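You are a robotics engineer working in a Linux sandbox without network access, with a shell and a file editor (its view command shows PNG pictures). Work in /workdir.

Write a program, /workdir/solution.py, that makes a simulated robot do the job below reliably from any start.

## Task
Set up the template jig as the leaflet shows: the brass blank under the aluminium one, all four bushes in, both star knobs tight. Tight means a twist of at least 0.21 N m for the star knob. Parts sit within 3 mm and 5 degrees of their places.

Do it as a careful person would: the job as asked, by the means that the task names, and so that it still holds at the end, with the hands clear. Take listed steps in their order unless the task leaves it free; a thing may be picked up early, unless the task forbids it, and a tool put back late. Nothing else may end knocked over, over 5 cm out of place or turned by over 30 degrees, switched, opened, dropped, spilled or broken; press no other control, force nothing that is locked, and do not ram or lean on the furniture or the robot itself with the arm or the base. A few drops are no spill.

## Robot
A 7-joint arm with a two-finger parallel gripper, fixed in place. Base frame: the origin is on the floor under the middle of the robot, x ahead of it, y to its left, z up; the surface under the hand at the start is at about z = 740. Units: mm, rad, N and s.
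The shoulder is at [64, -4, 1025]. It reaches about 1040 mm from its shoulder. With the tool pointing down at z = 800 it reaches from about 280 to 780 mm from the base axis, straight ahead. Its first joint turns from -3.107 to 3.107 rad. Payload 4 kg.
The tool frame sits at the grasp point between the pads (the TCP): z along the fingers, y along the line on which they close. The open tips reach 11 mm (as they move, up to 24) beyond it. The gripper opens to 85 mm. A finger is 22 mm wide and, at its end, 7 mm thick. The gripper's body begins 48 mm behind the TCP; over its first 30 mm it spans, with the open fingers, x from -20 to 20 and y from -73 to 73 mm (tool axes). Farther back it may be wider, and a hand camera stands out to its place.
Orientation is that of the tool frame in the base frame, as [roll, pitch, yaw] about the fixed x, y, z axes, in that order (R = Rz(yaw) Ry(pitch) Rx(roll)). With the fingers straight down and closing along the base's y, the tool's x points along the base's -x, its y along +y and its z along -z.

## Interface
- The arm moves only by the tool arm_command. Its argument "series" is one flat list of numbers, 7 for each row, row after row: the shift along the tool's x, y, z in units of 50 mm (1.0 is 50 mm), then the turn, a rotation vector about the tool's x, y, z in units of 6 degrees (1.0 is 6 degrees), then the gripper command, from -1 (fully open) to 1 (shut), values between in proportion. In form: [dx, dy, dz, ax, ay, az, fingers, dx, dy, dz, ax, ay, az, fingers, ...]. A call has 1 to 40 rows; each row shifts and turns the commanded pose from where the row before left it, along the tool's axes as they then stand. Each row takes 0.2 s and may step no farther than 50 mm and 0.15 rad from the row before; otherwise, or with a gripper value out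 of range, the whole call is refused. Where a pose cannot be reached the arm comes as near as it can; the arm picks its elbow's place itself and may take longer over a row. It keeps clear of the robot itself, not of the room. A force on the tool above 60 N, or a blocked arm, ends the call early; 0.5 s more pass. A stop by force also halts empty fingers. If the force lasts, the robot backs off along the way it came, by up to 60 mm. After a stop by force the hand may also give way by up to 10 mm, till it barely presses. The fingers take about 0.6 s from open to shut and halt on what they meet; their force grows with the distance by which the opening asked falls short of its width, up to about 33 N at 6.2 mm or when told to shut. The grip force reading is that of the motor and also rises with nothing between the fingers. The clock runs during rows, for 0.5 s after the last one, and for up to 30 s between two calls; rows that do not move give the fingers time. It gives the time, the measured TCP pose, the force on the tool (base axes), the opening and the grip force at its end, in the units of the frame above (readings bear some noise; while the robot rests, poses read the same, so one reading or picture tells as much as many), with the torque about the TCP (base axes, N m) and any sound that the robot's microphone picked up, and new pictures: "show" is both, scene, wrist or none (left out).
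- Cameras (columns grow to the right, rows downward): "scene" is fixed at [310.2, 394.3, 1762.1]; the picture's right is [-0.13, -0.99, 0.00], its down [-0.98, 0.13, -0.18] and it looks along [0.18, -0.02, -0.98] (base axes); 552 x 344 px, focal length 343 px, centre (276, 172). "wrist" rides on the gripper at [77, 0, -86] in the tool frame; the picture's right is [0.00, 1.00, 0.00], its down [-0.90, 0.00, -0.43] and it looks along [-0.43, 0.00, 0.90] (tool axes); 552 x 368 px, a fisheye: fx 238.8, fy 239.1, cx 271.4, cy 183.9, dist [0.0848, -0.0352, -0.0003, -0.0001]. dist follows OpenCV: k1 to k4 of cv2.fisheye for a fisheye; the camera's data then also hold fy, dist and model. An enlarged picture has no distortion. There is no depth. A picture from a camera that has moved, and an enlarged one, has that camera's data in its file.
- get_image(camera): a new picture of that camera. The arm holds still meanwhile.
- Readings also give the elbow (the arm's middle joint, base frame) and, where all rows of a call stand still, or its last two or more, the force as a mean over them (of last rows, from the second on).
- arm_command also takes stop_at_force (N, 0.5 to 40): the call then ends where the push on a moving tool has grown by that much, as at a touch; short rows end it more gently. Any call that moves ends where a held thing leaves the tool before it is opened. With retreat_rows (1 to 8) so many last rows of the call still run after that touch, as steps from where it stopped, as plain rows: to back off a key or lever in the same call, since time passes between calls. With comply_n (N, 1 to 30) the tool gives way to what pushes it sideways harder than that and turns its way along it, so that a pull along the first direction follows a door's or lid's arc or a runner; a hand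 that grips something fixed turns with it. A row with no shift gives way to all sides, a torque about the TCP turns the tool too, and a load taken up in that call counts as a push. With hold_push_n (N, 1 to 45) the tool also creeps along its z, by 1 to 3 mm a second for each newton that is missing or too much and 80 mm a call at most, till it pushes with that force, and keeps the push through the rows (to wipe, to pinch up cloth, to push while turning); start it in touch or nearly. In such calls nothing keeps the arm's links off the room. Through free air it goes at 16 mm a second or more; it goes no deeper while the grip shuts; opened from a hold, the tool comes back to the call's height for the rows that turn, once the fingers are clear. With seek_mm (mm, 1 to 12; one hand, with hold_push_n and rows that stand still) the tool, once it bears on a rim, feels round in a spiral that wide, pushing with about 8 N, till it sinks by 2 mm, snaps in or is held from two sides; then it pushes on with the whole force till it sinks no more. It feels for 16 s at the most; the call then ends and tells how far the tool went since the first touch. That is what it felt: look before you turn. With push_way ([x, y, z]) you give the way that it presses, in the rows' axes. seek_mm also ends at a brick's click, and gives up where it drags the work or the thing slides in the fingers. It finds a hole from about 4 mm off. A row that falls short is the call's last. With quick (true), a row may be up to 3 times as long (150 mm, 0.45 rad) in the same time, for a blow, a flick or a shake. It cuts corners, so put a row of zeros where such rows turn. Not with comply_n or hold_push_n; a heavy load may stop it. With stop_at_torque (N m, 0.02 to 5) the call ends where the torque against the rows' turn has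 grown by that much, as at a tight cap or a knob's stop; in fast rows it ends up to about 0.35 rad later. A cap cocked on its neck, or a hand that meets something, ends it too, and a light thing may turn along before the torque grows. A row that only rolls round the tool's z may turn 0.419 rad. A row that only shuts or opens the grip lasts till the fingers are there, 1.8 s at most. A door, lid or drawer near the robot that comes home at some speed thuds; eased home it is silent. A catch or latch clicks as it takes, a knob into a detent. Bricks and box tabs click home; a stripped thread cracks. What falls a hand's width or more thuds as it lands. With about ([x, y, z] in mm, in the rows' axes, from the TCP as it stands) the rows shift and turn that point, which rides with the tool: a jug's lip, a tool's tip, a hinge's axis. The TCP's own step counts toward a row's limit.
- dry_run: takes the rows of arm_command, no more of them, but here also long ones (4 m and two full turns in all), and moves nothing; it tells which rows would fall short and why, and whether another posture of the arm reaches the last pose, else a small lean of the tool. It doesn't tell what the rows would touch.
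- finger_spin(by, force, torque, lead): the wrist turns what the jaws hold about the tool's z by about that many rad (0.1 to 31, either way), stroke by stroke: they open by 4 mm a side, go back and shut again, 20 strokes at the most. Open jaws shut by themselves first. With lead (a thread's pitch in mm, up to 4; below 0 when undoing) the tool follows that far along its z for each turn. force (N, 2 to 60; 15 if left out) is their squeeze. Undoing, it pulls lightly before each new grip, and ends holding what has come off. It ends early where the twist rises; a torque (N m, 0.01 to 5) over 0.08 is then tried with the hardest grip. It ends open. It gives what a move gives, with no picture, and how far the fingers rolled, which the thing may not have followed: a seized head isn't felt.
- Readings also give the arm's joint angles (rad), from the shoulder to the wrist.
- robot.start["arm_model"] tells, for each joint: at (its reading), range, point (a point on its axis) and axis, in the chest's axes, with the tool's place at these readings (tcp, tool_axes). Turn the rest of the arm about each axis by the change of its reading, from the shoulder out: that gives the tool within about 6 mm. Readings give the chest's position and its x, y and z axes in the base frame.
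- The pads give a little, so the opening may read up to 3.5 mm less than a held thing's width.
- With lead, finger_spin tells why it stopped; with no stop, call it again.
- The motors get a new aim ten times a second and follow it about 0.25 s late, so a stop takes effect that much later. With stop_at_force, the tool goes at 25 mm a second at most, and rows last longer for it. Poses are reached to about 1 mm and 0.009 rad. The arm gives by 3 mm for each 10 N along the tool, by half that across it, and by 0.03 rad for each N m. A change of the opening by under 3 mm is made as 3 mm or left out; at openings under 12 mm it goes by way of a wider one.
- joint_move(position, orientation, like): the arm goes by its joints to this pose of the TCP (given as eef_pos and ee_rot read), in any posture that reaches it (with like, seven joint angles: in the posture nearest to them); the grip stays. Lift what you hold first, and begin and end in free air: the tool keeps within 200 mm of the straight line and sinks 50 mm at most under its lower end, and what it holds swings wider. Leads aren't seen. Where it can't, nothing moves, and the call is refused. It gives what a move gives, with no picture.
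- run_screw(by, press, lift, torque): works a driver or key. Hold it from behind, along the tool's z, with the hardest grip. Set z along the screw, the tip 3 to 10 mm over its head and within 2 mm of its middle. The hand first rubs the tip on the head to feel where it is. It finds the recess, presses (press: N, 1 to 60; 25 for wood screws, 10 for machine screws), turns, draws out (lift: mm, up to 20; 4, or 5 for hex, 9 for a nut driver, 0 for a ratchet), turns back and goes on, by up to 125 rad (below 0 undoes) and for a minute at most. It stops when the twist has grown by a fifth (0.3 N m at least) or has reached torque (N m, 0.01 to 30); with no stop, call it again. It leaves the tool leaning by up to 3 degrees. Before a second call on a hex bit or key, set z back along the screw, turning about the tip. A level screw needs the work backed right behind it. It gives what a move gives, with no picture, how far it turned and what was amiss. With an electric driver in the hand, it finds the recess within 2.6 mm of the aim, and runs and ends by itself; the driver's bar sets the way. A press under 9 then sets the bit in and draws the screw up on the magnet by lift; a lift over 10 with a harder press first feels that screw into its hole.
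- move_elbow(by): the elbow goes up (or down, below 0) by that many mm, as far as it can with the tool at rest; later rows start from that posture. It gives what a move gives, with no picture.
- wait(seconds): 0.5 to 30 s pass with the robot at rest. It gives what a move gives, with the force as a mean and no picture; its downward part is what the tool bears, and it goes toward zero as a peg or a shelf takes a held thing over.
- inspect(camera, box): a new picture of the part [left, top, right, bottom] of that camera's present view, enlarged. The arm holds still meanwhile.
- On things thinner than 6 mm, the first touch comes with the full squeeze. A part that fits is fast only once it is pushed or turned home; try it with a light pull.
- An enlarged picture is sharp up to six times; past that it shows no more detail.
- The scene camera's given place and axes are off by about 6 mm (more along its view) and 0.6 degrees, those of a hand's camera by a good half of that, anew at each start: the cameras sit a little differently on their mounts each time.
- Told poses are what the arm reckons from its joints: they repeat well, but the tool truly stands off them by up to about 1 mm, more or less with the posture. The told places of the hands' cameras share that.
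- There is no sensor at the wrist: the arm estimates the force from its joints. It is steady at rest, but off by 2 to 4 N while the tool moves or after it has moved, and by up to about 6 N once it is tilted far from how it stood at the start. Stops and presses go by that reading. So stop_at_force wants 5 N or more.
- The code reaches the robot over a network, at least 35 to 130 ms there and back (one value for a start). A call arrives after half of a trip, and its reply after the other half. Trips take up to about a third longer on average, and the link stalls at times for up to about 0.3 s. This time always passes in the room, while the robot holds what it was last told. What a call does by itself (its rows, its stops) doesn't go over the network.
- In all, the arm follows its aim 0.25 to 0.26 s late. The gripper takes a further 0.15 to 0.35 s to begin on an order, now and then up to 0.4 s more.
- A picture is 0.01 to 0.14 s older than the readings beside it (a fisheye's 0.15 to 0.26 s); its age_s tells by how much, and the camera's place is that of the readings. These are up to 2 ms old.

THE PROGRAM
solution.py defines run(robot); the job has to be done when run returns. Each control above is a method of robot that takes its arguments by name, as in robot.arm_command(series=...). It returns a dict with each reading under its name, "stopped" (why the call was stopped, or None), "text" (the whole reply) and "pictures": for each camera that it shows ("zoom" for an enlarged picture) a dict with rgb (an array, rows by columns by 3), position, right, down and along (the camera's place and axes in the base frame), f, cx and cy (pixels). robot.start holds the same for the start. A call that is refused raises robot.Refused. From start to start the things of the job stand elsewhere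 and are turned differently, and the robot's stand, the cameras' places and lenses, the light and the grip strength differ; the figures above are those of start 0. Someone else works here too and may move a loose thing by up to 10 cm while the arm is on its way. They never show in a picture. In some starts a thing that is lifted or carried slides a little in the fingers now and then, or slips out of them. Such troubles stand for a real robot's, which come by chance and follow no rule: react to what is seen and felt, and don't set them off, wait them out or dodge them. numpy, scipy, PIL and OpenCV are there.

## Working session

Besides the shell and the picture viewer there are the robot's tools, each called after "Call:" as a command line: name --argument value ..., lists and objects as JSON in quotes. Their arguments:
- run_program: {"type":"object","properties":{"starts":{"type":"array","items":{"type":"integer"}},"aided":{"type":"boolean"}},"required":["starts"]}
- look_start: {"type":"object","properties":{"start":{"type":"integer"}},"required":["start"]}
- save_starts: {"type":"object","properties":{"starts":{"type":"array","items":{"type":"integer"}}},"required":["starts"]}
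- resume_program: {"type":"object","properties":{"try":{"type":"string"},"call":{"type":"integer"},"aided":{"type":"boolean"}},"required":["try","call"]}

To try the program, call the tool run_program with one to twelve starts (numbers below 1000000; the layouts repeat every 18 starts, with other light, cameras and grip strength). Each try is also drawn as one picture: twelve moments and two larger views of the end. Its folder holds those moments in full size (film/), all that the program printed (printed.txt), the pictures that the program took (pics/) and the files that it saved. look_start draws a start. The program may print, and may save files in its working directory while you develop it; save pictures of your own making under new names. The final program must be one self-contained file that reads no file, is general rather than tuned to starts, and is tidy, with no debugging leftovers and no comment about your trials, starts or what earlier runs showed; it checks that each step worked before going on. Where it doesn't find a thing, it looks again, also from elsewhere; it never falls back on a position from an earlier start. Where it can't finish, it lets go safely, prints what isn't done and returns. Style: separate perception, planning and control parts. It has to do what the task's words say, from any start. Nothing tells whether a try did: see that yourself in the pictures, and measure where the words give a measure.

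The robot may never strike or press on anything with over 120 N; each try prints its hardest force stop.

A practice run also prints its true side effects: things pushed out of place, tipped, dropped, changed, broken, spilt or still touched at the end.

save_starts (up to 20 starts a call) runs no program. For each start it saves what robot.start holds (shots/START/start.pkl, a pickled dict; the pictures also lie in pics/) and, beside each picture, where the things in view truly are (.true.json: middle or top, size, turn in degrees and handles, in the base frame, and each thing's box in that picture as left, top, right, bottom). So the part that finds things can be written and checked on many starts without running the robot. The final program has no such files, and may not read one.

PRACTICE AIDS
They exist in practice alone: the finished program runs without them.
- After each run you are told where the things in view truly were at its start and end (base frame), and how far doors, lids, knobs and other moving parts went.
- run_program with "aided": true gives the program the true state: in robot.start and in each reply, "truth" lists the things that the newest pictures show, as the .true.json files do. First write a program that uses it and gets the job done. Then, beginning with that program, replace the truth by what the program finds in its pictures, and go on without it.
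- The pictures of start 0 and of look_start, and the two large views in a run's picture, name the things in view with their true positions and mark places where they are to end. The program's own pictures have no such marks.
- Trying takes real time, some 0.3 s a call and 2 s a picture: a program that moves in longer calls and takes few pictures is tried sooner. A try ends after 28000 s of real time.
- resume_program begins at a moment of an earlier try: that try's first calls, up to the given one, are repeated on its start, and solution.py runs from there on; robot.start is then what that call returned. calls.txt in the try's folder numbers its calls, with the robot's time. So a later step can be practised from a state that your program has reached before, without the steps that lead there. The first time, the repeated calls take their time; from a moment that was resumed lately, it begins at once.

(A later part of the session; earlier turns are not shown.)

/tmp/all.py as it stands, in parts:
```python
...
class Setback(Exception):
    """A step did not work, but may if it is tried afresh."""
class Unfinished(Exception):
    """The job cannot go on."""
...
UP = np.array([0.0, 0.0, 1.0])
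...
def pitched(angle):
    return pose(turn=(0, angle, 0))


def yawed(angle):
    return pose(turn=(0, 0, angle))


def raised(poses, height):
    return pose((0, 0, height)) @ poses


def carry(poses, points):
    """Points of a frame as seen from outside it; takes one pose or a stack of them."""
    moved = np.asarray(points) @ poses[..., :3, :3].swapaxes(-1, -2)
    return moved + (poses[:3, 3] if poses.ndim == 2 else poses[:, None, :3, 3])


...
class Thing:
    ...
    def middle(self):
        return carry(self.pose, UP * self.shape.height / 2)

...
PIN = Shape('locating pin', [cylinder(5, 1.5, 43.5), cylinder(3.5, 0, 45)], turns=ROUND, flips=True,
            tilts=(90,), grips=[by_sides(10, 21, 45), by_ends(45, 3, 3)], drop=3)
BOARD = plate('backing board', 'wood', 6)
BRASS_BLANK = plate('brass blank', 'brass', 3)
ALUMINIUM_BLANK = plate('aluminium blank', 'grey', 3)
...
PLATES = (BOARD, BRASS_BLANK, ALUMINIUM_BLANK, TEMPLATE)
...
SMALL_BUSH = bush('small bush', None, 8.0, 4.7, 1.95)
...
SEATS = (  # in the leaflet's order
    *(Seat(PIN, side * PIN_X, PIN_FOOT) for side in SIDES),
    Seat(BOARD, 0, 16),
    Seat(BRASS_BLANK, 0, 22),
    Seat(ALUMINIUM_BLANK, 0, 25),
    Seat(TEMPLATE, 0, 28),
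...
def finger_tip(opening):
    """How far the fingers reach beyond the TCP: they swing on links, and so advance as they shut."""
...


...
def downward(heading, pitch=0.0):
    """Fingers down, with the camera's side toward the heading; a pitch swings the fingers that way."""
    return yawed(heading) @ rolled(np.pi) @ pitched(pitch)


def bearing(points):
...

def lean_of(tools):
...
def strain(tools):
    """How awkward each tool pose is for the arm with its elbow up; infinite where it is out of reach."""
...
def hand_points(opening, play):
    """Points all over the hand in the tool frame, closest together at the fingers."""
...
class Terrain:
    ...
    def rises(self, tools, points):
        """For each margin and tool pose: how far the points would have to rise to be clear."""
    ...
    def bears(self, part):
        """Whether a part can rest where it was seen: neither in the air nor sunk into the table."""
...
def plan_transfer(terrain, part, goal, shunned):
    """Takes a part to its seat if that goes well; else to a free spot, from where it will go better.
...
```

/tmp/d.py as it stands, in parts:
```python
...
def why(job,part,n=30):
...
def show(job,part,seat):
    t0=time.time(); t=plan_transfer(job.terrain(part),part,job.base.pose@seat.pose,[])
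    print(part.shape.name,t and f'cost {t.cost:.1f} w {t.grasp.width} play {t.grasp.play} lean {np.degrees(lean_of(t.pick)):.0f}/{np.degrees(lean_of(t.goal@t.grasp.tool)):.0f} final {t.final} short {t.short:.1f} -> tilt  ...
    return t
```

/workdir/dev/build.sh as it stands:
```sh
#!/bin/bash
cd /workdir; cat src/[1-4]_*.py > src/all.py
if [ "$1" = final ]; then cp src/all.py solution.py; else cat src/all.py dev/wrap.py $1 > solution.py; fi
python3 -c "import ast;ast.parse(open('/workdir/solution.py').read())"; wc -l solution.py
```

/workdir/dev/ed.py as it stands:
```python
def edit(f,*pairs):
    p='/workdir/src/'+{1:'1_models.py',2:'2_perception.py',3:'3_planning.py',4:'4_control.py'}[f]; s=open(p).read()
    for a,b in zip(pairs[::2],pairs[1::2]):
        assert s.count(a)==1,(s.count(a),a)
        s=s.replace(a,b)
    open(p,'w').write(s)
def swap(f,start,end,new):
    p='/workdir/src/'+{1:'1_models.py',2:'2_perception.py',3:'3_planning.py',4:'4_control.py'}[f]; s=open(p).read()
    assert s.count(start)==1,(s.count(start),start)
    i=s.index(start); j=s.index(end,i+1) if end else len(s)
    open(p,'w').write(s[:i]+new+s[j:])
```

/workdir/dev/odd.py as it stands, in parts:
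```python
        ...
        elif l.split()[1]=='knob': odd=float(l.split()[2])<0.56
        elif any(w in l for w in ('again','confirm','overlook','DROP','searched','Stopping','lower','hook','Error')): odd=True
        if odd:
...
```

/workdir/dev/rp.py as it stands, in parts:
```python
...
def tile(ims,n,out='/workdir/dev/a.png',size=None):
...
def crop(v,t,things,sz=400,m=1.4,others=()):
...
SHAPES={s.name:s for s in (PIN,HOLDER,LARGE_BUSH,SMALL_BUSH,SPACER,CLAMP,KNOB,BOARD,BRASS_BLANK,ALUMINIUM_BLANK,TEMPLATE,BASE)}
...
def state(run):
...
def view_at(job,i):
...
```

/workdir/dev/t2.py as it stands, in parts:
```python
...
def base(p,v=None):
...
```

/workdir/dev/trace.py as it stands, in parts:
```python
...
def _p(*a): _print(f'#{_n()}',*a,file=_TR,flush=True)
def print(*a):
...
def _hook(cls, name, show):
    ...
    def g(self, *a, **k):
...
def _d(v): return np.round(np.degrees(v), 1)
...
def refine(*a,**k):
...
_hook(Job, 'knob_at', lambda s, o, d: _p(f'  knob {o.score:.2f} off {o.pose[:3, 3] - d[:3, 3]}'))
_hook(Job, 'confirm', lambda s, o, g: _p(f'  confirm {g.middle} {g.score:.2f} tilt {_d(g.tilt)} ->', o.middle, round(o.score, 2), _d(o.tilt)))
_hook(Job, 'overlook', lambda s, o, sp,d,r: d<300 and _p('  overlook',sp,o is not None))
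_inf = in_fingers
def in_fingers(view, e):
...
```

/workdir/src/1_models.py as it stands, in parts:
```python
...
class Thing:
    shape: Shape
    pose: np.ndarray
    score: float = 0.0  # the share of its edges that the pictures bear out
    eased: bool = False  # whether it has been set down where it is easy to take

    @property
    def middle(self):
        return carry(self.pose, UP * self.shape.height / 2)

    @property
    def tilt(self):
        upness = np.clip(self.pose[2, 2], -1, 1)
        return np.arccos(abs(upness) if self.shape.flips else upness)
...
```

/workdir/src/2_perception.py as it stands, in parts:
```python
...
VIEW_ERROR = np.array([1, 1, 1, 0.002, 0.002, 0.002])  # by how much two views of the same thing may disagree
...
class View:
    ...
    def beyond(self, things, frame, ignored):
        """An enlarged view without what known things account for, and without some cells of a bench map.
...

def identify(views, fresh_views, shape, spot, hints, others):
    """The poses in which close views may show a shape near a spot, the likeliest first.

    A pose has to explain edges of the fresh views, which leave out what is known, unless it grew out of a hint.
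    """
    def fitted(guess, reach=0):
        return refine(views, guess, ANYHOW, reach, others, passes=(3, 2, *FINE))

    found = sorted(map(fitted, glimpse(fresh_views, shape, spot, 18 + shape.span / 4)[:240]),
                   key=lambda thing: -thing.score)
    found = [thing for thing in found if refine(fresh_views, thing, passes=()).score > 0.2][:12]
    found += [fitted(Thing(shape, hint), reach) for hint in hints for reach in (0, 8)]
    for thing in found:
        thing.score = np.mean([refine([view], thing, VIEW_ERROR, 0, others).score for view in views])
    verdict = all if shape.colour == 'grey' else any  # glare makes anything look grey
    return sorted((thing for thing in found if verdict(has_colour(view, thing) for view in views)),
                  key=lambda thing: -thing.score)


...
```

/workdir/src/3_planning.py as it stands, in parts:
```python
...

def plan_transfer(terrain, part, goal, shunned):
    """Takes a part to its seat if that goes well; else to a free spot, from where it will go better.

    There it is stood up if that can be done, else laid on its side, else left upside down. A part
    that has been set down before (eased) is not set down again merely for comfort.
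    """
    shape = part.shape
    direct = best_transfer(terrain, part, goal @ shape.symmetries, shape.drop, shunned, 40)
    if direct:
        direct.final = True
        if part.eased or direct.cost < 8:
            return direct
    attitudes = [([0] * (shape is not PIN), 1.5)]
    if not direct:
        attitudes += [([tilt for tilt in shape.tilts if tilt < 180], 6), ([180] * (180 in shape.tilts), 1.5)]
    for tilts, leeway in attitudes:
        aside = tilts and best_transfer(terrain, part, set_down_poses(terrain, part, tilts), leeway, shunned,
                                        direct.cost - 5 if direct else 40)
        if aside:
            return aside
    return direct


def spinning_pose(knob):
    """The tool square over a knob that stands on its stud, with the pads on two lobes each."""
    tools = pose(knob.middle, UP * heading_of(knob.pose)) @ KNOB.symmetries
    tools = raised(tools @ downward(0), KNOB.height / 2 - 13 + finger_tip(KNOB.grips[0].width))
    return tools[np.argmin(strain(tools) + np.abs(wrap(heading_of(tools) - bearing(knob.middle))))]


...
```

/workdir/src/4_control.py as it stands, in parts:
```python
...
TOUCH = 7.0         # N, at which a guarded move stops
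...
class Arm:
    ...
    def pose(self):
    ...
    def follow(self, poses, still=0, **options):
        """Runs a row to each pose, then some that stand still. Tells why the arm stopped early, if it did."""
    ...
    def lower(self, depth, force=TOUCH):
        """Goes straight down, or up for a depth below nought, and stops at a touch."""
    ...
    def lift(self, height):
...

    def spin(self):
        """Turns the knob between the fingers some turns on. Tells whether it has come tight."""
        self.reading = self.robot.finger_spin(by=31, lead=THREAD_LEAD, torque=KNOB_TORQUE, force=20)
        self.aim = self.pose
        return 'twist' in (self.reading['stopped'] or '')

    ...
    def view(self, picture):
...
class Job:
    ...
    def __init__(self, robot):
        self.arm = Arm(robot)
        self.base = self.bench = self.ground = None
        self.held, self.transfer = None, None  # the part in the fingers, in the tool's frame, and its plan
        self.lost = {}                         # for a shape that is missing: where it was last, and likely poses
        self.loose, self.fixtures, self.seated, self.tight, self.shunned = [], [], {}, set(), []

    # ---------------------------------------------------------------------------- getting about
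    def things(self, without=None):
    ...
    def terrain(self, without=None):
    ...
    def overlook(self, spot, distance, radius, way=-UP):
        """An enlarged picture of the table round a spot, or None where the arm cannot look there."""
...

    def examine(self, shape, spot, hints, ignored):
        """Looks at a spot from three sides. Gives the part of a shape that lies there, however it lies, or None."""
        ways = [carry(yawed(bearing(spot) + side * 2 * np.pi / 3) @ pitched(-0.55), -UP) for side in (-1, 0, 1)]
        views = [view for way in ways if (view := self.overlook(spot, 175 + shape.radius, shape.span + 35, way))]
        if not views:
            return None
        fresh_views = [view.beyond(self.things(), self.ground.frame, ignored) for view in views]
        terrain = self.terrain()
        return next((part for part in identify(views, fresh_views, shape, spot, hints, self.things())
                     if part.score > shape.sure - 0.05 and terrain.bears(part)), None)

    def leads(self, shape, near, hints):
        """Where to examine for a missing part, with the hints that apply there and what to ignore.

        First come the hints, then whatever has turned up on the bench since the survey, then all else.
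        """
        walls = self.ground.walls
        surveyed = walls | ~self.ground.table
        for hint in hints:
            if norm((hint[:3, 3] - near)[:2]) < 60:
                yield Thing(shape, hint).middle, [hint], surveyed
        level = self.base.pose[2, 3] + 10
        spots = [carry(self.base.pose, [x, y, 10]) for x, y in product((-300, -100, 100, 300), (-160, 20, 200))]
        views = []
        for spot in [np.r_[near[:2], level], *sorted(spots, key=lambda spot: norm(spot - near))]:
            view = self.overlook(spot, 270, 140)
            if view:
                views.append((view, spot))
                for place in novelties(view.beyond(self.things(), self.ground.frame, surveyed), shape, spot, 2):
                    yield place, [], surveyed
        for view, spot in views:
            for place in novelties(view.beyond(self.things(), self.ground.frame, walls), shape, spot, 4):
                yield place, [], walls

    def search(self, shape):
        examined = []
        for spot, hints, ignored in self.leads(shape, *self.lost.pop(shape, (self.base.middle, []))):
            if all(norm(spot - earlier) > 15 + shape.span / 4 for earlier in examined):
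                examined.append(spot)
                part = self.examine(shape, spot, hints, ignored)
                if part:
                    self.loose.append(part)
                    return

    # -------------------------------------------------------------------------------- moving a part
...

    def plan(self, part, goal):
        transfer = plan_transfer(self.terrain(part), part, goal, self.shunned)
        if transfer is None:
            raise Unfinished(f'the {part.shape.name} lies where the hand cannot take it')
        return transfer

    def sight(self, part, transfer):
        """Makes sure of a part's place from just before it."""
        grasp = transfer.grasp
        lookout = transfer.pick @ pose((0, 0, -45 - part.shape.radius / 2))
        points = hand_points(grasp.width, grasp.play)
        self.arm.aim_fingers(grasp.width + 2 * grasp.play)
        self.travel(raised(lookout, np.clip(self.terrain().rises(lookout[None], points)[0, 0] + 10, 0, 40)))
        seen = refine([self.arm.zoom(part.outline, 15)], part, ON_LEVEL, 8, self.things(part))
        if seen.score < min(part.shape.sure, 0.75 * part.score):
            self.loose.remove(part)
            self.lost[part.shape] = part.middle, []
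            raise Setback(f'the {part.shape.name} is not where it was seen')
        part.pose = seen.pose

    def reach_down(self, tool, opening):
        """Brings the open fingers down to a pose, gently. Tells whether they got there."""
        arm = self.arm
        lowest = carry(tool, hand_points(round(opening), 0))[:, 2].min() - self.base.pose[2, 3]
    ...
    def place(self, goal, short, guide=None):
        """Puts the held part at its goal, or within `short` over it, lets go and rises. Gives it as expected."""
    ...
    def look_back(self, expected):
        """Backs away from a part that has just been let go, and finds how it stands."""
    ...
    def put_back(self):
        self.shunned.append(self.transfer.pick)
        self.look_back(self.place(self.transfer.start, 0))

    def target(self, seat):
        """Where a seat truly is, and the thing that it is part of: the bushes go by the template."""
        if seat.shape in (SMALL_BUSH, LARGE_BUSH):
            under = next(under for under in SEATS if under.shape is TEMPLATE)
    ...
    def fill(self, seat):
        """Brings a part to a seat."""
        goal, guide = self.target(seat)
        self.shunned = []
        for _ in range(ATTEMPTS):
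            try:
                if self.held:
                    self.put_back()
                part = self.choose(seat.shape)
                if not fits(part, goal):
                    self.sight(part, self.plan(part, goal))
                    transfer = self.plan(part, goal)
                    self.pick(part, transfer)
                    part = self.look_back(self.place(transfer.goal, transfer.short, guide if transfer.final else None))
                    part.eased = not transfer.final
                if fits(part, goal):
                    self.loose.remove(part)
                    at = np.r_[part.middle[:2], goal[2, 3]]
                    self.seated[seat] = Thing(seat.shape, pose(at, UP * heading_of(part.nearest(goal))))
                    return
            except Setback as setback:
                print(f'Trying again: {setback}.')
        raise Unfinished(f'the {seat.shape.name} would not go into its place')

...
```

```bash
cd /workdir; cat > /tmp/e.py <<'E'
exec(open('/workdir/dev/ed.py').read())
edit(1,"""    eased: bool = False  # whether it has been set down where it is easy to take
""","")
edit(3,"""def plan_transfer(terrain, part, goal, shunned):
    \"\"\"Takes a part to its seat if that goes well; else to a free spot, from where it will go better.

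    There it is stood up if that can be done, else laid on its side, else left upside down. A part
    that has been set down before (eased) is not set down again merely for comfort.
    \"\"\"
""","""def plan_transfer(terrain, part, goal, shunned, choosy):
    \"\"\"Takes a part to its seat, or else to a free spot from where it can be gripped better; None if neither works.

    There it is stood up if that can be done, else laid on its side, else left upside down.
    If choosy, the detour is also made where the direct way is merely awkward.
    \"\"\"
""","if part.eased or direct.cost < 8:","if not choosy or direct.cost < 8:",
"def spinning_pose(knob):",'''def plan_drag(terrain, part):
    """The shut hand's pose on the low side of a part's top, and the best way to slide the part into the open."""
    body = carry(part.pose, part.shape.shell)
    spot = body[body[:, 2] < part.middle[2] + 0.5].mean(0)
    spot[2] = max(spot[2], body[:, 2].min() + part.shape.prisms[0].half.min()) + part.shape.prisms[0].half.min()
    tools = np.array([pose(spot) @ downward(heading, pitch) @ pose((0, 0, -finger_tip(0)))
                      for heading in np.arange(24) * np.pi / 12 for pitch in (0, 0.3, 0.6)])
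    costs = terrain.costs(tools, hand_points(0, 0), 3)[0]
    if np.isinf(costs.min()):
        return None
    tool = tools[costs.argmin()]
    moving = np.vstack([body, carry(tool, hand_points(0, 0))])
    footprint = np.vstack([body, (body + part.middle) / 2]) * [1, 1, 0] + UP * terrain.ground.frame[2, 3]

    def cost(slide):
        stages = np.array([pose(share * slide) for share in np.arange(1, 9) / 8])
        return (np.maximum(terrain.rises(stages, moving)[1], 0).mean() * 3 + strain(stages @ tool).max()
                + terrain.rises(stages[-1:], footprint)[-1, 0] + norm(slide) / 40)

    return tool, min((carry(yawed(turn * np.pi / 8), [length, 0, 0]) for turn in range(16) for length in (25, 50, 75)),
                     key=cost)


def spinning_pose(knob):''')
swap(4,"    def plan(self","    def sight(",'''    def plan(self, part, goal):
        """How to move a part on. One that cannot be gripped where it lies is dragged into the open instead."""
        transfer = plan_transfer(self.terrain(part), part, goal, self.shunned, self.choosy)
        if transfer is None:
            self.drag(part)
            raise Setback(f'the {part.shape.name} had to be slid into the open')
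        return transfer

    def drag(self, part):
        plan = plan_drag(self.terrain(part), part)
        if plan is None:
            raise Unfinished(f'the {part.shape.name} lies where the hand cannot get at it')
        tool, slide = plan
        self.reach_down(raised(tool, -5), 0)
        self.arm.wipe(slide)
        self.arm.lift(30)
        self.miss(part, part.middle + slide)

    def miss(self, part, near):
        self.loose.remove(part)
        self.lost[part.shape] = near, []

''')
edit(4,"""            self.loose.remove(part)
            self.lost[part.shape] = part.middle, []
""","""            self.miss(part, part.middle)
""","""    def spin(self):""",'''    def wipe(self, slide):
        """Slides the finger tips along a level line while they press lightly on what they touch."""
        start, count = self.aim, int(norm(slide) / 4)
        self.follow([pose(slide * (i + 1) / count) @ start for i in range(count)], hold_push_n=TOUCH,
                    push_way=(-UP @ start[:3, :3]).tolist())
        self.aim = self.pose

    def spin(self):''',
"""        self.shunned = []
        for _""","""        self.shunned, self.choosy = [], True
        for _""",
"""                    part = self.look_back(self.place(transfer.goal, transfer.short, guide if transfer.final else None))
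                    part.eased = not transfer.final
""","""                    self.choosy &= transfer.final
                    part = self.look_back(self.place(transfer.goal, transfer.short, guide if transfer.final else None))
""",
"""        self.loose, self.fixtures, self.seated, self.tight, self.shunned = [], [], {}, set(), []
""","""        self.shunned, self.choosy = [], True   # picks that have failed, and whether a detour for comfort is allowed
        self.loose, self.fixtures, self.seated, self.tight = [], [], {}, set()
""",
"""            try:
                self.put_back()
            except Setback:
                arm.lower(60)
""","""            try:
                self.place(self.transfer.start, 0)
            except Setback:
                arm.lower(60)
""")
E
python3 /tmp/e.py; sed -i 's/job.base.pose@seat.pose,\[\])/job.base.pose@seat.pose,[],True)/' /tmp/d.py
cat > /tmp/t.py <<'E'
exec(open('/tmp/d.py').read())
ims=[]
for r,ii,shape,spot in (('023_start12',(183,185),SMALL_BUSH,(606,303,750)),('023_start13',(46,48),PIN,(539,434,770)),('023_start15',(110,112),BRASS_BLANK,(234,-414,750)),('023_start16',(74,76),BOARD,(636,225,750)),('023_start8',(117,119),ALUMINIUM_BLANK,(212,-512,750)),('023_start15',(45,47),PIN,(420,-530,750))):
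    job=state(r); V=[view_at(job,i) for i in ii]; t0=time.time(); M=[v.beyond(job.things(),job.ground.frame,job.ground.walls|~job.ground.table) for v in V]
    job.loose=[t for t in job.loose if not (t.shape is shape and norm(t.middle-spot)<25)]
    M=[v.beyond(job.things(),job.ground.frame,job.ground.walls|~job.ground.table) for v in V]
    R=identify(V,M,shape,np.array(spot,float),[],job.things())
    f=lambda g:(g.middle.round().tolist(),round(np.degrees(g.tilt)),round(float(g.score),2),bool(job.terrain().bears(g)))
    print(r,round(time.time()-t0,1),[f(t) for t in R[:2]])
    if not R: continue
    b=R[0]; seat=next(s for s in SEATS if s.shape is shape and s not in job.seated)
    if not show(job,b,seat):
        p=plan_drag(job.terrain(b),b); print('  drag',p and (p[0][:3,3],np.degrees(lean_of(p[0])),p[1]),job.base.middle)
        if shape is PIN: why(job,b,8)
E
python3 /tmp/t.py
```

```text
023_start12 10.2 [([606.0, 304.0, 748.0], 90, 0.71, True), ([606.0, 304.0, 748.0], 90, 0.7, True)]
small bush cost 10.8 w 16.0 play 6.0 lean 66/24 final True short 1.8 -> tilt 0 1.8
023_start13 5.7 [([550.0, 418.0, 770.0], 18, 0.49, True)]
locating pin cost 0.3 w 10 play 6.0 lean 18/0 final True short 0.0 -> tilt 0 0.2
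023_start15 11.4 [([230.0, -422.0, 750.0], 17, 0.82, True), ([230.0, -422.0, 750.0], 17, 0.82, True)]
brass blank None 0.8
  drag None [ 260.28 -500.55  771.38]
023_start16 11.7 [([637.0, 199.0, 755.0], 1, 0.86, True), ([637.0, 198.0, 755.0], 1, 0.85, True)]
backing board cost 0.8 w 56 play 6.0 lean 1/0 final True short 4.3 -> tilt 0 0.1
023_start8 11.7 [([210.0, -510.0, 752.0], 22, 0.8, True), ([210.0, -510.0, 752.0], 22, 0.79, True)]
aluminium blank None 1.2
  drag (array([ 209.25, -531.9 ,  769.91]), np.float64(0.0), array([ 17.68, -17.68,   0.  ])) [ 310.23 -449.84  771.73]
023_start15 5.7 [([417.0, -536.0, 755.0], 60, 0.71, True), ([417.0, -536.0, 755.0], 60, 0.71, True)]Traceback (most recent call last):
  File "/tmp/t.py", line 11, in <module>
    b=R[0]; seat=next(s for s in SEATS if s.shape is shape and s not in job.seated)
                 ~~~~^^^^^^^^^^^^^^^^^^^^^^^^^^^^^^^^^^^^^^^^^^^^^^^^^^^^^^^^^^^^^^
StopIteration
```

```bash
cd /workdir; sed -i 's/passes=()).score > 0.2\]/passes=()).score > 0.1]/' src/2_perception.py; sed -i 's/if part.score > shape.sure - 0.05 and terrain.bears(part)), None)/if part.seen and terrain.bears(part)), None)/' src/4_control.py
cat > /tmp/t.py <<'E'
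exec(open('/tmp/d.py').read())
ims=[]
for r,ii,shape,spot in (('023_start13',(46,48),PIN,(539,434,770)),('023_start15',(110,112),BRASS_BLANK,(234,-414,750)),('023_start8',(117,119),ALUMINIUM_BLANK,(212,-512,750))):
    job=state(r); V=[view_at(job,i) for i in ii]; t0=time.time()
    job.loose=[t for t in job.loose if not (t.shape is shape and norm(t.middle-spot)<25)]
    M=[v.beyond(job.things(),job.ground.frame,job.ground.walls|~job.ground.table) for v in V]
    R=identify(V,M,shape,np.array(spot,float),[],job.things())
    f=lambda g:(g.middle.round().tolist(),round(np.degrees(g.tilt)),round(float(g.score),2),bool(job.terrain().bears(g)))
    print(r,round(time.time()-t0,1),[f(t) for t in R[:2]])
    b=R[0]; seat=next(s for s in SEATS if s.shape is shape and s not in job.seated)
    pickle.dump((b.shape.name,b.pose),open(f'/tmp/{r}.pk','wb'))
    if not show(job,b,seat):
        p=plan_drag(job.terrain(b),b); print('  drag',p and (p[0][:3,3],np.degrees(lean_of(p[0])),p[1]),job.base.middle, b.pose[:3,2])
        if shape is PIN: why(job,b,8)
    ims.append(crop(V[0],b,[(b,(0,255,0))]+[(t,(255,0,255)) for t in job.things()],sz=500,m=1.6))
tile(ims,3)
E
python3 /tmp/t.py
```

```text
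023_start13 6.8 [([543.0, 426.0, 768.0], 10, 0.75, True), ([544.0, 426.0, 768.0], 9, 0.74, True)]
locating pin cost 0.1 w 10 play 6.0 lean 10/0 final True short 0.0 -> tilt 0 0.2
023_start15 13.4 [([230.0, -422.0, 750.0], 17, 0.82, True), ([230.0, -422.0, 750.0], 17, 0.82, True)]
brass blank None 0.9
  drag None [ 260.28 -500.55  771.38] [0.04 0.29 0.96]
023_start8 13.3 [([210.0, -510.0, 752.0], 22, 0.8, True), ([210.0, -510.0, 752.0], 22, 0.79, True)]
aluminium blank None 1.3
  drag (array([ 209.25, -531.9 ,  769.91]), np.float64(0.0), array([ 17.68, -17.68,   0.  ])) [ 310.23 -449.84  771.73] [-0.   -0.37  0.93]
```

View /workdir/dev/a.png

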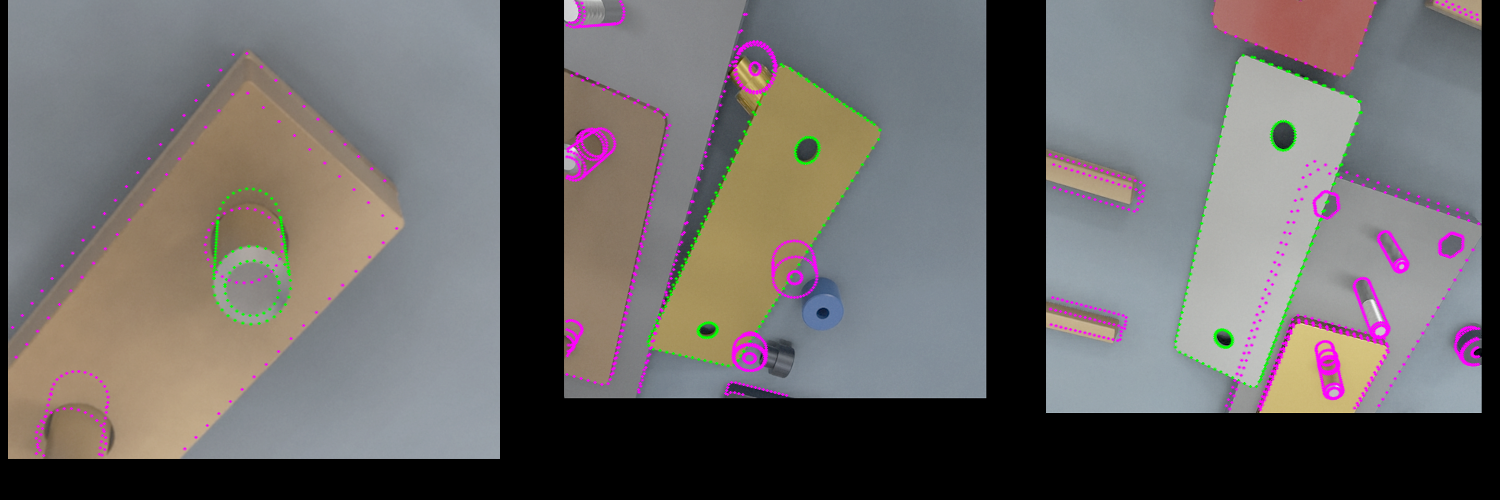

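```bash
cd /workdir; cat > /tmp/e.py <<'E'
exec(open('/workdir/dev/ed.py').read())
edit(2,"""        thing.score = np.mean([refine([view], thing, VIEW_ERROR, 0, others).score for view in views])
""","""        thing.score = borne_out(views, thing, others)
""","def identify(views,",'''def borne_out(views, thing, others):
    """A thing's score in views that may disagree a little."""
    return np.mean([refine([view], thing, VIEW_ERROR, 0, others).score for view in views])


def identify(views,''')
edit(3,"""    footprint = np.vstack([body, (body + part.middle) / 2]) * [1, 1, 0] + UP * terrain.ground.frame[2, 3]
""","""    outward = (body - part.middle) * [1, 1, 0]
    footprint = np.vstack([outward / 2, outward, outward * (1 + 8 / part.shape.prisms[0].half[1])])
    footprint += np.r_[part.middle[:2], terrain.ground.frame[2, 3]]
""")
swap(4,"    def examine(","    def leads(",'''    def examine(self, shape, spot, hints, ignored):
        """Looks at a spot from three sides for a part of a shape, however it lies. Tells whether it is there."""
        ways = [carry(yawed(bearing(spot) + side * 2 * np.pi / 3) @ pitched(-0.55), -UP) for side in (-1, 0, 1)]
        views = [view for way in ways if (view := self.overlook(spot, 175 + shape.radius, shape.span + 35, way))]
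        fresh_views = [view.beyond(self.things(), self.ground.frame, ignored) for view in views]
        terrain = self.terrain()
        for part in identify(views, fresh_views, shape, spot, hints, self.things()) if views else []:
            if part.seen and terrain.bears(part):
                neighbours = [other for other in self.loose if norm(other.middle - spot) < shape.span + 25]
                self.loose.append(part)
                for other in neighbours:  # the part may have knocked them aside as it fell
                    if other.shape not in PLATES and borne_out(views, other, self.things(other)) < 0.3:
                        self.miss(other, other.middle)
                return True
        return False

''')
edit(4,"""                examined.append(spot)
                part = self.examine(shape, spot, hints, ignored)
                if part:
                    self.loose.append(part)
                    return
""","""                if self.examine(shape, spot, hints, ignored):
                    return
                examined.append(spot)
""")
E
python3 /tmp/e.py
cat > /tmp/e.py <<'E'
s=open('/workdir/dev/trace.py').read()
a=s.index("_hook(Job, 'confirm'"); b=s.index("_inf = in_fingers")
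s=s[:a]+'''_idf=identify
def identify(views,fresh,shape,spot,hints,others):
    R=_idf(views,fresh,shape,spot,hints,others)
    _p(f'  examine {shape.name} {spot.round()} v{len(views)} h{len(hints)} ->',*[f'{t.middle} {t.score:.2f} tilt {_d(t.tilt)}' for t in R[:1]]); return R
_hook(Job, 'overlook', lambda s, o, sp,d,r,w=None: d==270 and _p('  overlook',sp.round(),o is not None))
_hook(Job, 'miss', lambda s, o, p, n: _p('  miss',p.shape.name,p.middle.round(),f'{_LAST[1].score:.2f}'))
_hook(Arm, 'wipe', lambda s, o, sl: _p('  wipe',sl,s.pose[:3,3],s.reading['force'],s.reading['stopped']))
'''+s[b:]
open('/workdir/dev/trace.py','w').write(s)
E
python3 /tmp/e.py; sed -i "s/'again','confirm'/'again','examine','miss','wipe'/" dev/odd.py
cat > /tmp/t.py <<'E'
exec(open('/tmp/d.py').read())
for r,ii in (('023_start15',(110,112)),('023_start8',(117,119))):
    job=state(r); V=[view_at(job,i) for i in ii]; n,P=pickle.load(open(f'/tmp/{r}.pk','rb')); b=Thing(SHAPES[n],P)
    job.loose=[t for t in job.loose if not (t.shape is b.shape)]
    nb=[o for o in job.loose if norm(o.middle-b.middle)<b.shape.span+25]; job.loose.append(b)
    for o in nb:
        s=borne_out(V,o,job.things(o)); print(o.shape.name,round(s,2))
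        if s<.3: job.miss(o,o.middle)
    t0=time.time(); p=plan_drag(job.terrain(b),b); print('  drag',p and (p[0][:3,3],np.degrees(lean_of(p[0])),p[1]),b.pose[:3,2],time.time()-t0)
E
python3 /tmp/t.py; cat dev/wrap.py
```

```text
small bush 0.17
heel spacer 0.07
large bush 0.11
  drag (array([ 231.12, -399.37,  769.45]), np.float64(0.0), array([-46.19,  19.13,   0.  ])) [0.04 0.29 0.96] 0.06126141548156738
  drag (array([ 209.25, -531.9 ,  769.91]), np.float64(0.0), array([ 46.19, -19.13,   0.  ])) [-0.   -0.37  0.93] 0.05715656280517578


# ---------------------------------------------------------------- dev wrapper (not in the final file)
import pickle as _pk, time as _time, traceback as _tb
np.set_printoptions(precision=2, suppress=True, linewidth=200)
_run = run
class _Rec:
    def __init__(s, robot):
        s.r = robot; s.start = robot.start; s.Refused = robot.Refused; s.log = [('start', {}, dict(robot.start))]
    def __getattr__(s, name):
        f = getattr(s.r, name)
        def call(**kw):
            try: out = f(**kw)
            except s.r.Refused as e:
                s.log.append((name, kw, {'refused': str(e)})); raise
            s.log.append((name, kw, dict(out))); return out
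        return call
def run(robot):
    global REC
    REC = rec = _Rec(robot); t0 = _time.time(); c0 = _time.process_time()
    try: _run(rec)
    except Exception: print(_tb.format_exc()[-900:])
    finally:
        _pk.dump(rec.log, open('log.pkl', 'wb'))
        print('calls', len(rec.log), 'real', round(_time.time() - t0), 'cpu', round(_time.process_time() - c0))
```

```bash
cd /workdir; dev/build.sh "dev/trace.py dev/inject.py"; cp src/all.py dev/vers/024_all.py
```

```text
1798 solution.py
```

Call:
run_program --starts '[8,15,12,13]' --aided true

```text
start 8: the program ran to its end; ended at 639 s after 231 calls; force stops 0; side effects: none; picture: runs/024_start8/film.png
truly, at the start (base frame, mm): locating pin middle [572.0, -491.0, 766.0], turned 180.0 degrees; locating pin middle [528.0, -491.0, 766.0], turned 180.0 degrees; brown backing board middle [240.0, -608.0, 755.0], turned -180.0 degrees; brass blank middle [55.0, -436.0, 753.0], turned -180.0 degrees; long aluminium blank middle [55.0, -608.0, 753.0], turned -180.0 degrees; red drill template middle [55.0, -522.0, 756.0], turned -180.0 degrees; large drill bush middle [565.0, -432.0, 749.0], turned -34.0 degrees; small drill bush middle [643.0, -486.0, 749.0], turned 149.0 degrees; small drill bush middle [299.0, -374.0, 749.0], turned 154.0 degrees; large drill bush middle [227.0, -370.0, 749.0], turned -103.0 degrees; blue heel spacer middle [544.0, -360.0, 750.0], turned 37.0 degrees; strap clamp middle [514.0, -588.0, 745.0], turned -126.0 degrees; blue heel spacer middle [413.0, -306.0, 750.0], turned -44.0 degrees; strap clamp middle [653.0, -554.0, 745.0], turned 168.0 degrees; star knob middle [603.0, -654.0, 754.0], turned -144.0 degrees; star knob middle [317.0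, -285.0, 754.0], turned 147.0 degrees
truly, at the end (base frame, mm): locating pin middle [363.0, -451.0, 766.0], turned 179.0 degrees; locating pin middle [257.0, -451.0, 766.0], turned -179.0 degrees; brown backing board middle [309.0, -451.0, 759.0], turned 180.0 degrees; brass blank middle [310.0, -451.0, 763.0], turned 180.0 degrees; long aluminium blank middle [217.0, -505.0, 753.0], turned 180.0 degrees; red drill template middle [55.0, -522.0, 756.0], turned -180.0 degrees; large drill bush middle [565.0, -432.0, 749.0], turned -34.0 degrees; small drill bush middle [643.0, -486.0, 749.0], turned 149.0 degrees; small drill bush middle [299.0, -374.0, 749.0], turned 154.0 degrees; large drill bush middle [227.0, -370.0, 749.0], turned -103.0 degrees; blue heel spacer middle [544.0, -360.0, 750.0], turned 37.0 degrees; strap clamp middle [514.0, -588.0, 745.0], turned -126.0 degrees; blue heel spacer middle [413.0, -306.0, 750.0], turned -44.0 degrees; strap clamp middle [653.0, -554.0, 745.0], turned 168.0 degrees; star knob middle [603.0, -654.0, 754.0], turned -144.0 degrees; star knob middle [317.0, -285.0, 754.0], turned 147.0 degrees
Trying again: the locating pin slipped out of the fingers.
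Trying again: the aluminium blank slipped out of the fingers.
Trying again: the aluminium blank had to be slid into the open.
Trying again: the aluminium blank had to be slid into the open.
Trying again: the aluminium blank had to be slid into the open.
Trying again: the aluminium blank had to be slid into the open.
Trying again: the aluminium blank had to be slid into the open.
Trying again: the aluminium blank had to be slid into the open.
Trying again: the aluminium blank had to be slid into the open.
Trying again: the aluminium blank had to be slid into the open.
Trying again: the aluminium blank had to be slid into the open.
Stopping: the aluminium blank would not go into its place.
Not done: aluminium blank not in place; drill template not in place; small bush not in place; small bush not in place; large bush not in place; large bush not in place; heel spacer not in place; heel spacer not in place; strap clamp not in place; strap clamp not in place; star knob not in place; star knob not in place; star knob not tight; star knob not tight
calls 232 real 740 cpu 208

start 15: the program ran to its end; ended at 413 s after 222 calls; force stops 0; side effects: none; picture: runs/024_start15/film.png
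truly, at the start (base frame, mm): locating pin middle [522.0, -541.0, 766.0], turned 180.0 degrees; locating pin middle [478.0, -541.0, 766.0], turned 180.0 degrees; brown backing board middle [190.0, -658.0, 755.0], turned 180.0 degrees; brass blank middle [5.0, -486.0, 753.0], turned 180.0 degrees; long aluminium blank middle [5.0, -661.0, 753.0], turned -178.0 degrees; red drill template middle [5.0, -572.0, 756.0], turned 180.0 degrees; large drill bush middle [532.0, -398.0, 749.0], turned -58.0 degrees; small drill bush middle [180.0, -586.0, 749.0], turned -101.0 degrees; small drill bush middle [157.0, -446.0, 749.0], turned 107.0 degrees; large drill bush middle [287.0, -401.0, 749.0], turned 58.0 degrees; blue heel spacer middle [321.0, -609.0, 750.0], turned -34.0 degrees; strap clamp middle [408.0, -673.0, 745.0], turned -128.0 degrees; blue heel spacer middle [231.0, -398.0, 750.0], turned -120.0 degrees; strap clamp middle [330.0, -366.0, 745.0], turned 94.0 degrees; star knob middle [572.0, -486.0, 754.0], turned -144.0 degrees; star knob middle [556.0, -646.0, 754.0], turned -143.0 degrees
truly, at the end (base frame, mm): locating pin middle [207.0, -501.0, 766.0], turned 177.0 degrees; locating pin middle [501.0, -286.0, 745.0], turned 82.0 degrees; brown backing board middle [190.0, -658.0, 755.0], turned 180.0 degrees; brass blank middle [5.0, -486.0, 753.0], turned 180.0 degrees; long aluminium blank middle [5.0, -661.0, 753.0], turned -178.0 degrees; red drill template middle [5.0, -572.0, 756.0], turned 180.0 degrees; large drill bush middle [532.0, -398.0, 749.0], turned -58.0 degrees; small drill bush middle [180.0, -586.0, 749.0], turned -101.0 degrees; small drill bush middle [157.0, -446.0, 749.0], turned 107.0 degrees; large drill bush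 middle [287.0, -401.0, 749.0], turned 58.0 degrees; blue heel spacer middle [321.0, -609.0, 750.0], turned -34.0 degrees; strap clamp middle [408.0, -673.0, 745.0], turned -128.0 degrees; blue heel spacer middle [231.0, -398.0, 750.0], turned -120.0 degrees; strap clamp middle [330.0, -366.0, 745.0], turned 94.0 degrees; star knob middle [572.0, -486.0, 754.0], turned -144.0 degrees; star knob middle [556.0, -646.0, 754.0], turned -143.0 degrees
Trying again: the locating pin slipped out of the fingers.
Trying again: the locating pin did not stay as it was put.
Trying again: the fingers did not close on the locating pin.
Stopping: the locating pin would not go into its place.
Not done: locating pin not in place; backing board not in place; brass blank not in place; aluminium blank not in place; drill template not in place; small bush not in place; small bush not in place; large bush not in place; large bush not in place; heel spacer not in place; heel spacer not in place; strap clamp not in place; strap clamp not in place; star knob not in place; star knob not in place; star knob not tight; star knob not tight
calls 223 real 457 cpu 85

start 12: the program ran to its end; ended at 1026 s after 348 calls; force stops 0; side effects: none; picture: runs/024_start12/film.png
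truly, at the start (base frame, mm): locating pin middle [541.0, 522.0, 766.0], turned -90.0 degrees; locating pin middle [541.0, 478.0, 766.0], turned -90.0 degrees; brown backing board middle [658.0, 190.0, 755.0], turned -90.0 degrees; brass blank middle [486.0, 5.0, 753.0], turned -90.0 degrees; long aluminium blank middle [658.0, 5.0, 753.0], turned -90.0 degrees; red drill template middle [572.0, 5.0, 756.0], turned -90.0 degrees; large drill bush middle [703.0, 481.0, 749.0], turned 149.0 degrees; small drill bush middle [580.0, 394.0, 749.0], turned -66.0 degrees; small drill bush middle [415.0, 193.0, 749.0], turned 113.0 degrees; large drill bush middle [408.0, 393.0, 749.0], turned 77.0 degrees; blue heel spacer middle [369.0, 213.0, 750.0], turned 143.0 degrees; strap clamp middle [678.0, 399.0, 745.0], turned -41.0 degrees; blue heel spacer middle [598.0, 457.0, 750.0], turned -95.0 degrees; strap clamp middle [648.0, 559.0, 745.0], turned 164.0 degrees; star knob middle [679.0, 331.0, 754.0], turned 18.0 degrees; star knob middle [358.0, 369.0, 754.0], turned 48.0 degrees
truly, at the end (base frame, mm): locating pin middle [501.0, 313.0, 767.0], turned -92.0 degrees; locating pin middle [501.0, 207.0, 767.0], turned 133.0 degrees; brown backing board middle [501.0, 260.0, 759.0], turned -90.0 degrees; brass blank middle [501.0, 261.0, 763.0], turned -90.0 degrees; long aluminium blank middle [501.0, 261.0, 766.0], turned -90.0 degrees; red drill template middle [502.0, 261.0, 772.0], turned -90.0 degrees; large drill bush middle [501.0, 295.0, 777.0], turned 129.0 degrees; small drill bush middle [502.0, 272.0, 777.0], turned -20.0 degrees; small drill bush middle [502.0, 250.0, 777.0], turned 111.0 degrees; large drill bush middle [501.0, 227.0, 777.0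], turned 76.0 degrees; strap clamp middle [501.0, 160.0, 781.0], turned -90.0 degrees; blue heel spacer middle [501.0, 386.0, 766.0], turned -50.0 degrees; strap clamp middle [501.0, 360.0, 781.0], turned 90.0 degrees; star knob middle [501.0, 360.0, 801.0], turned -16.0 degrees; star knob middle [501.0, 160.0, 801.0], turned -10.0 degrees; template jig leaflet middle [856.0, 302.0, 873.0], turned -94.0 degrees
Trying again: the locating pin slipped out of the fingers.
Trying again: the large bush slipped out of the fingers.
Trying again: the large bush slipped out of the fingers.
The jig is set up and both knobs are tight.
calls 349 real 1177 cpu 100

start 13: the program ran to its end; ended at 822 s after 280 calls; force stops 0; side effects: none; picture: runs/024_start13/film.png
truly, at the start (base frame, mm): locating pin middle [541.0, 472.0, 766.0], turned -90.0 degrees; locating pin middle [541.0, 428.0, 766.0], turned -90.0 degrees; brown backing board middle [664.0, 139.0, 755.0], turned -89.0 degrees; brass blank middle [486.0, -45.0, 753.0], turned -90.0 degrees; long aluminium blank middle [658.0, -45.0, 753.0], turned -90.0 degrees; red drill template middle [572.0, -45.0, 756.0], turned -90.0 degrees; large drill bush middle [367.0, 130.0, 749.0], turned -176.0 degrees; small drill bush middle [360.0, 438.0, 749.0], turned -29.0 degrees; small drill bush middle [310.0, 63.0, 749.0], turned 4.0 degrees; large drill bush middle [331.0, 338.0, 749.0], turned 18.0 degrees; blue heel spacer middle [659.0, 544.0, 750.0], turned -144.0 degrees; strap clamp middle [398.0, 294.0, 745.0], turned -116.0 degrees; blue heel spacer middle [409.0, 136.0, 750.0], turned -37.0 degrees; strap clamp middle [432.0, 408.0, 745.0], turned 68.0 degrees; star knob middle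 [653.0, 429.0, 754.0], turned -44.0 degrees; star knob middle [282.0, 522.0, 754.0], turned 37.0 degrees
truly, at the end (base frame, mm): locating pin middle [501.0, 263.0, 767.0], turned -134.0 degrees; locating pin middle [501.0, 157.0, 767.0], turned -110.0 degrees; brown backing board middle [501.0, 210.0, 759.0], turned -90.0 degrees; brass blank middle [501.0, 210.0, 763.0], turned -90.0 degrees; long aluminium blank middle [501.0, 211.0, 766.0], turned -91.0 degrees; red drill template middle [553.0, 153.0, 758.0], turned -92.0 degrees; large drill bush middle [367.0, 130.0, 749.0], turned -176.0 degrees; small drill bush middle [360.0, 438.0, 749.0], turned -29.0 degrees; small drill bush middle [310.0, 63.0, 749.0], turned 4.0 degrees; large drill bush middle [331.0, 338.0, 749.0], turned 18.0 degrees; blue heel spacer middle [659.0, 544.0, 750.0], turned -144.0 degrees; strap clamp middle [398.0, 294.0, 745.0], turned -116.0 degrees; blue heel spacer middle [409.0, 136.0, 750.0], turned -37.0 degrees; strap clamp middle [432.0, 408.0, 745.0], turned 68.0 degrees; star knob middle [653.0, 429.0, 754.0], turned -44.0 degrees; star knob middle [282.0, 522.0, 754.0], turned 37.0 degrees
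Trying again: the locating pin slipped out of the fingers.
Trying again: the locating pin slipped out of the fingers.
Trying again: the backing board slipped out of the fingers.
Trying again: the drill template slipped out of the fingers.
Trying again: the drill template had to be slid into the open.
Trying again: the drill template had to be slid into the open.
Trying again: the drill template had to be slid into the open.
Trying again: the drill template had to be slid into the open.
Trying again: the drill template had to be slid into the open.
Trying again: the drill template had to be slid into the open.
Trying again: the drill template had to be slid into the open.
Trying again: the drill template had to be slid into the open.
Trying again: the drill template had to be slid into the open.
Stopping: the drill template would not go into its place.
Not done: drill template not in place; small bush not in place; small bush not in place; large bush not in place; large bush not in place; heel spacer not in place; heel spacer not in place; strap clamp not in place; strap clamp not in place; star knob not in place; star knob not in place; star knob not tight; star knob not tight
calls 281 real 1006 cpu 290
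```

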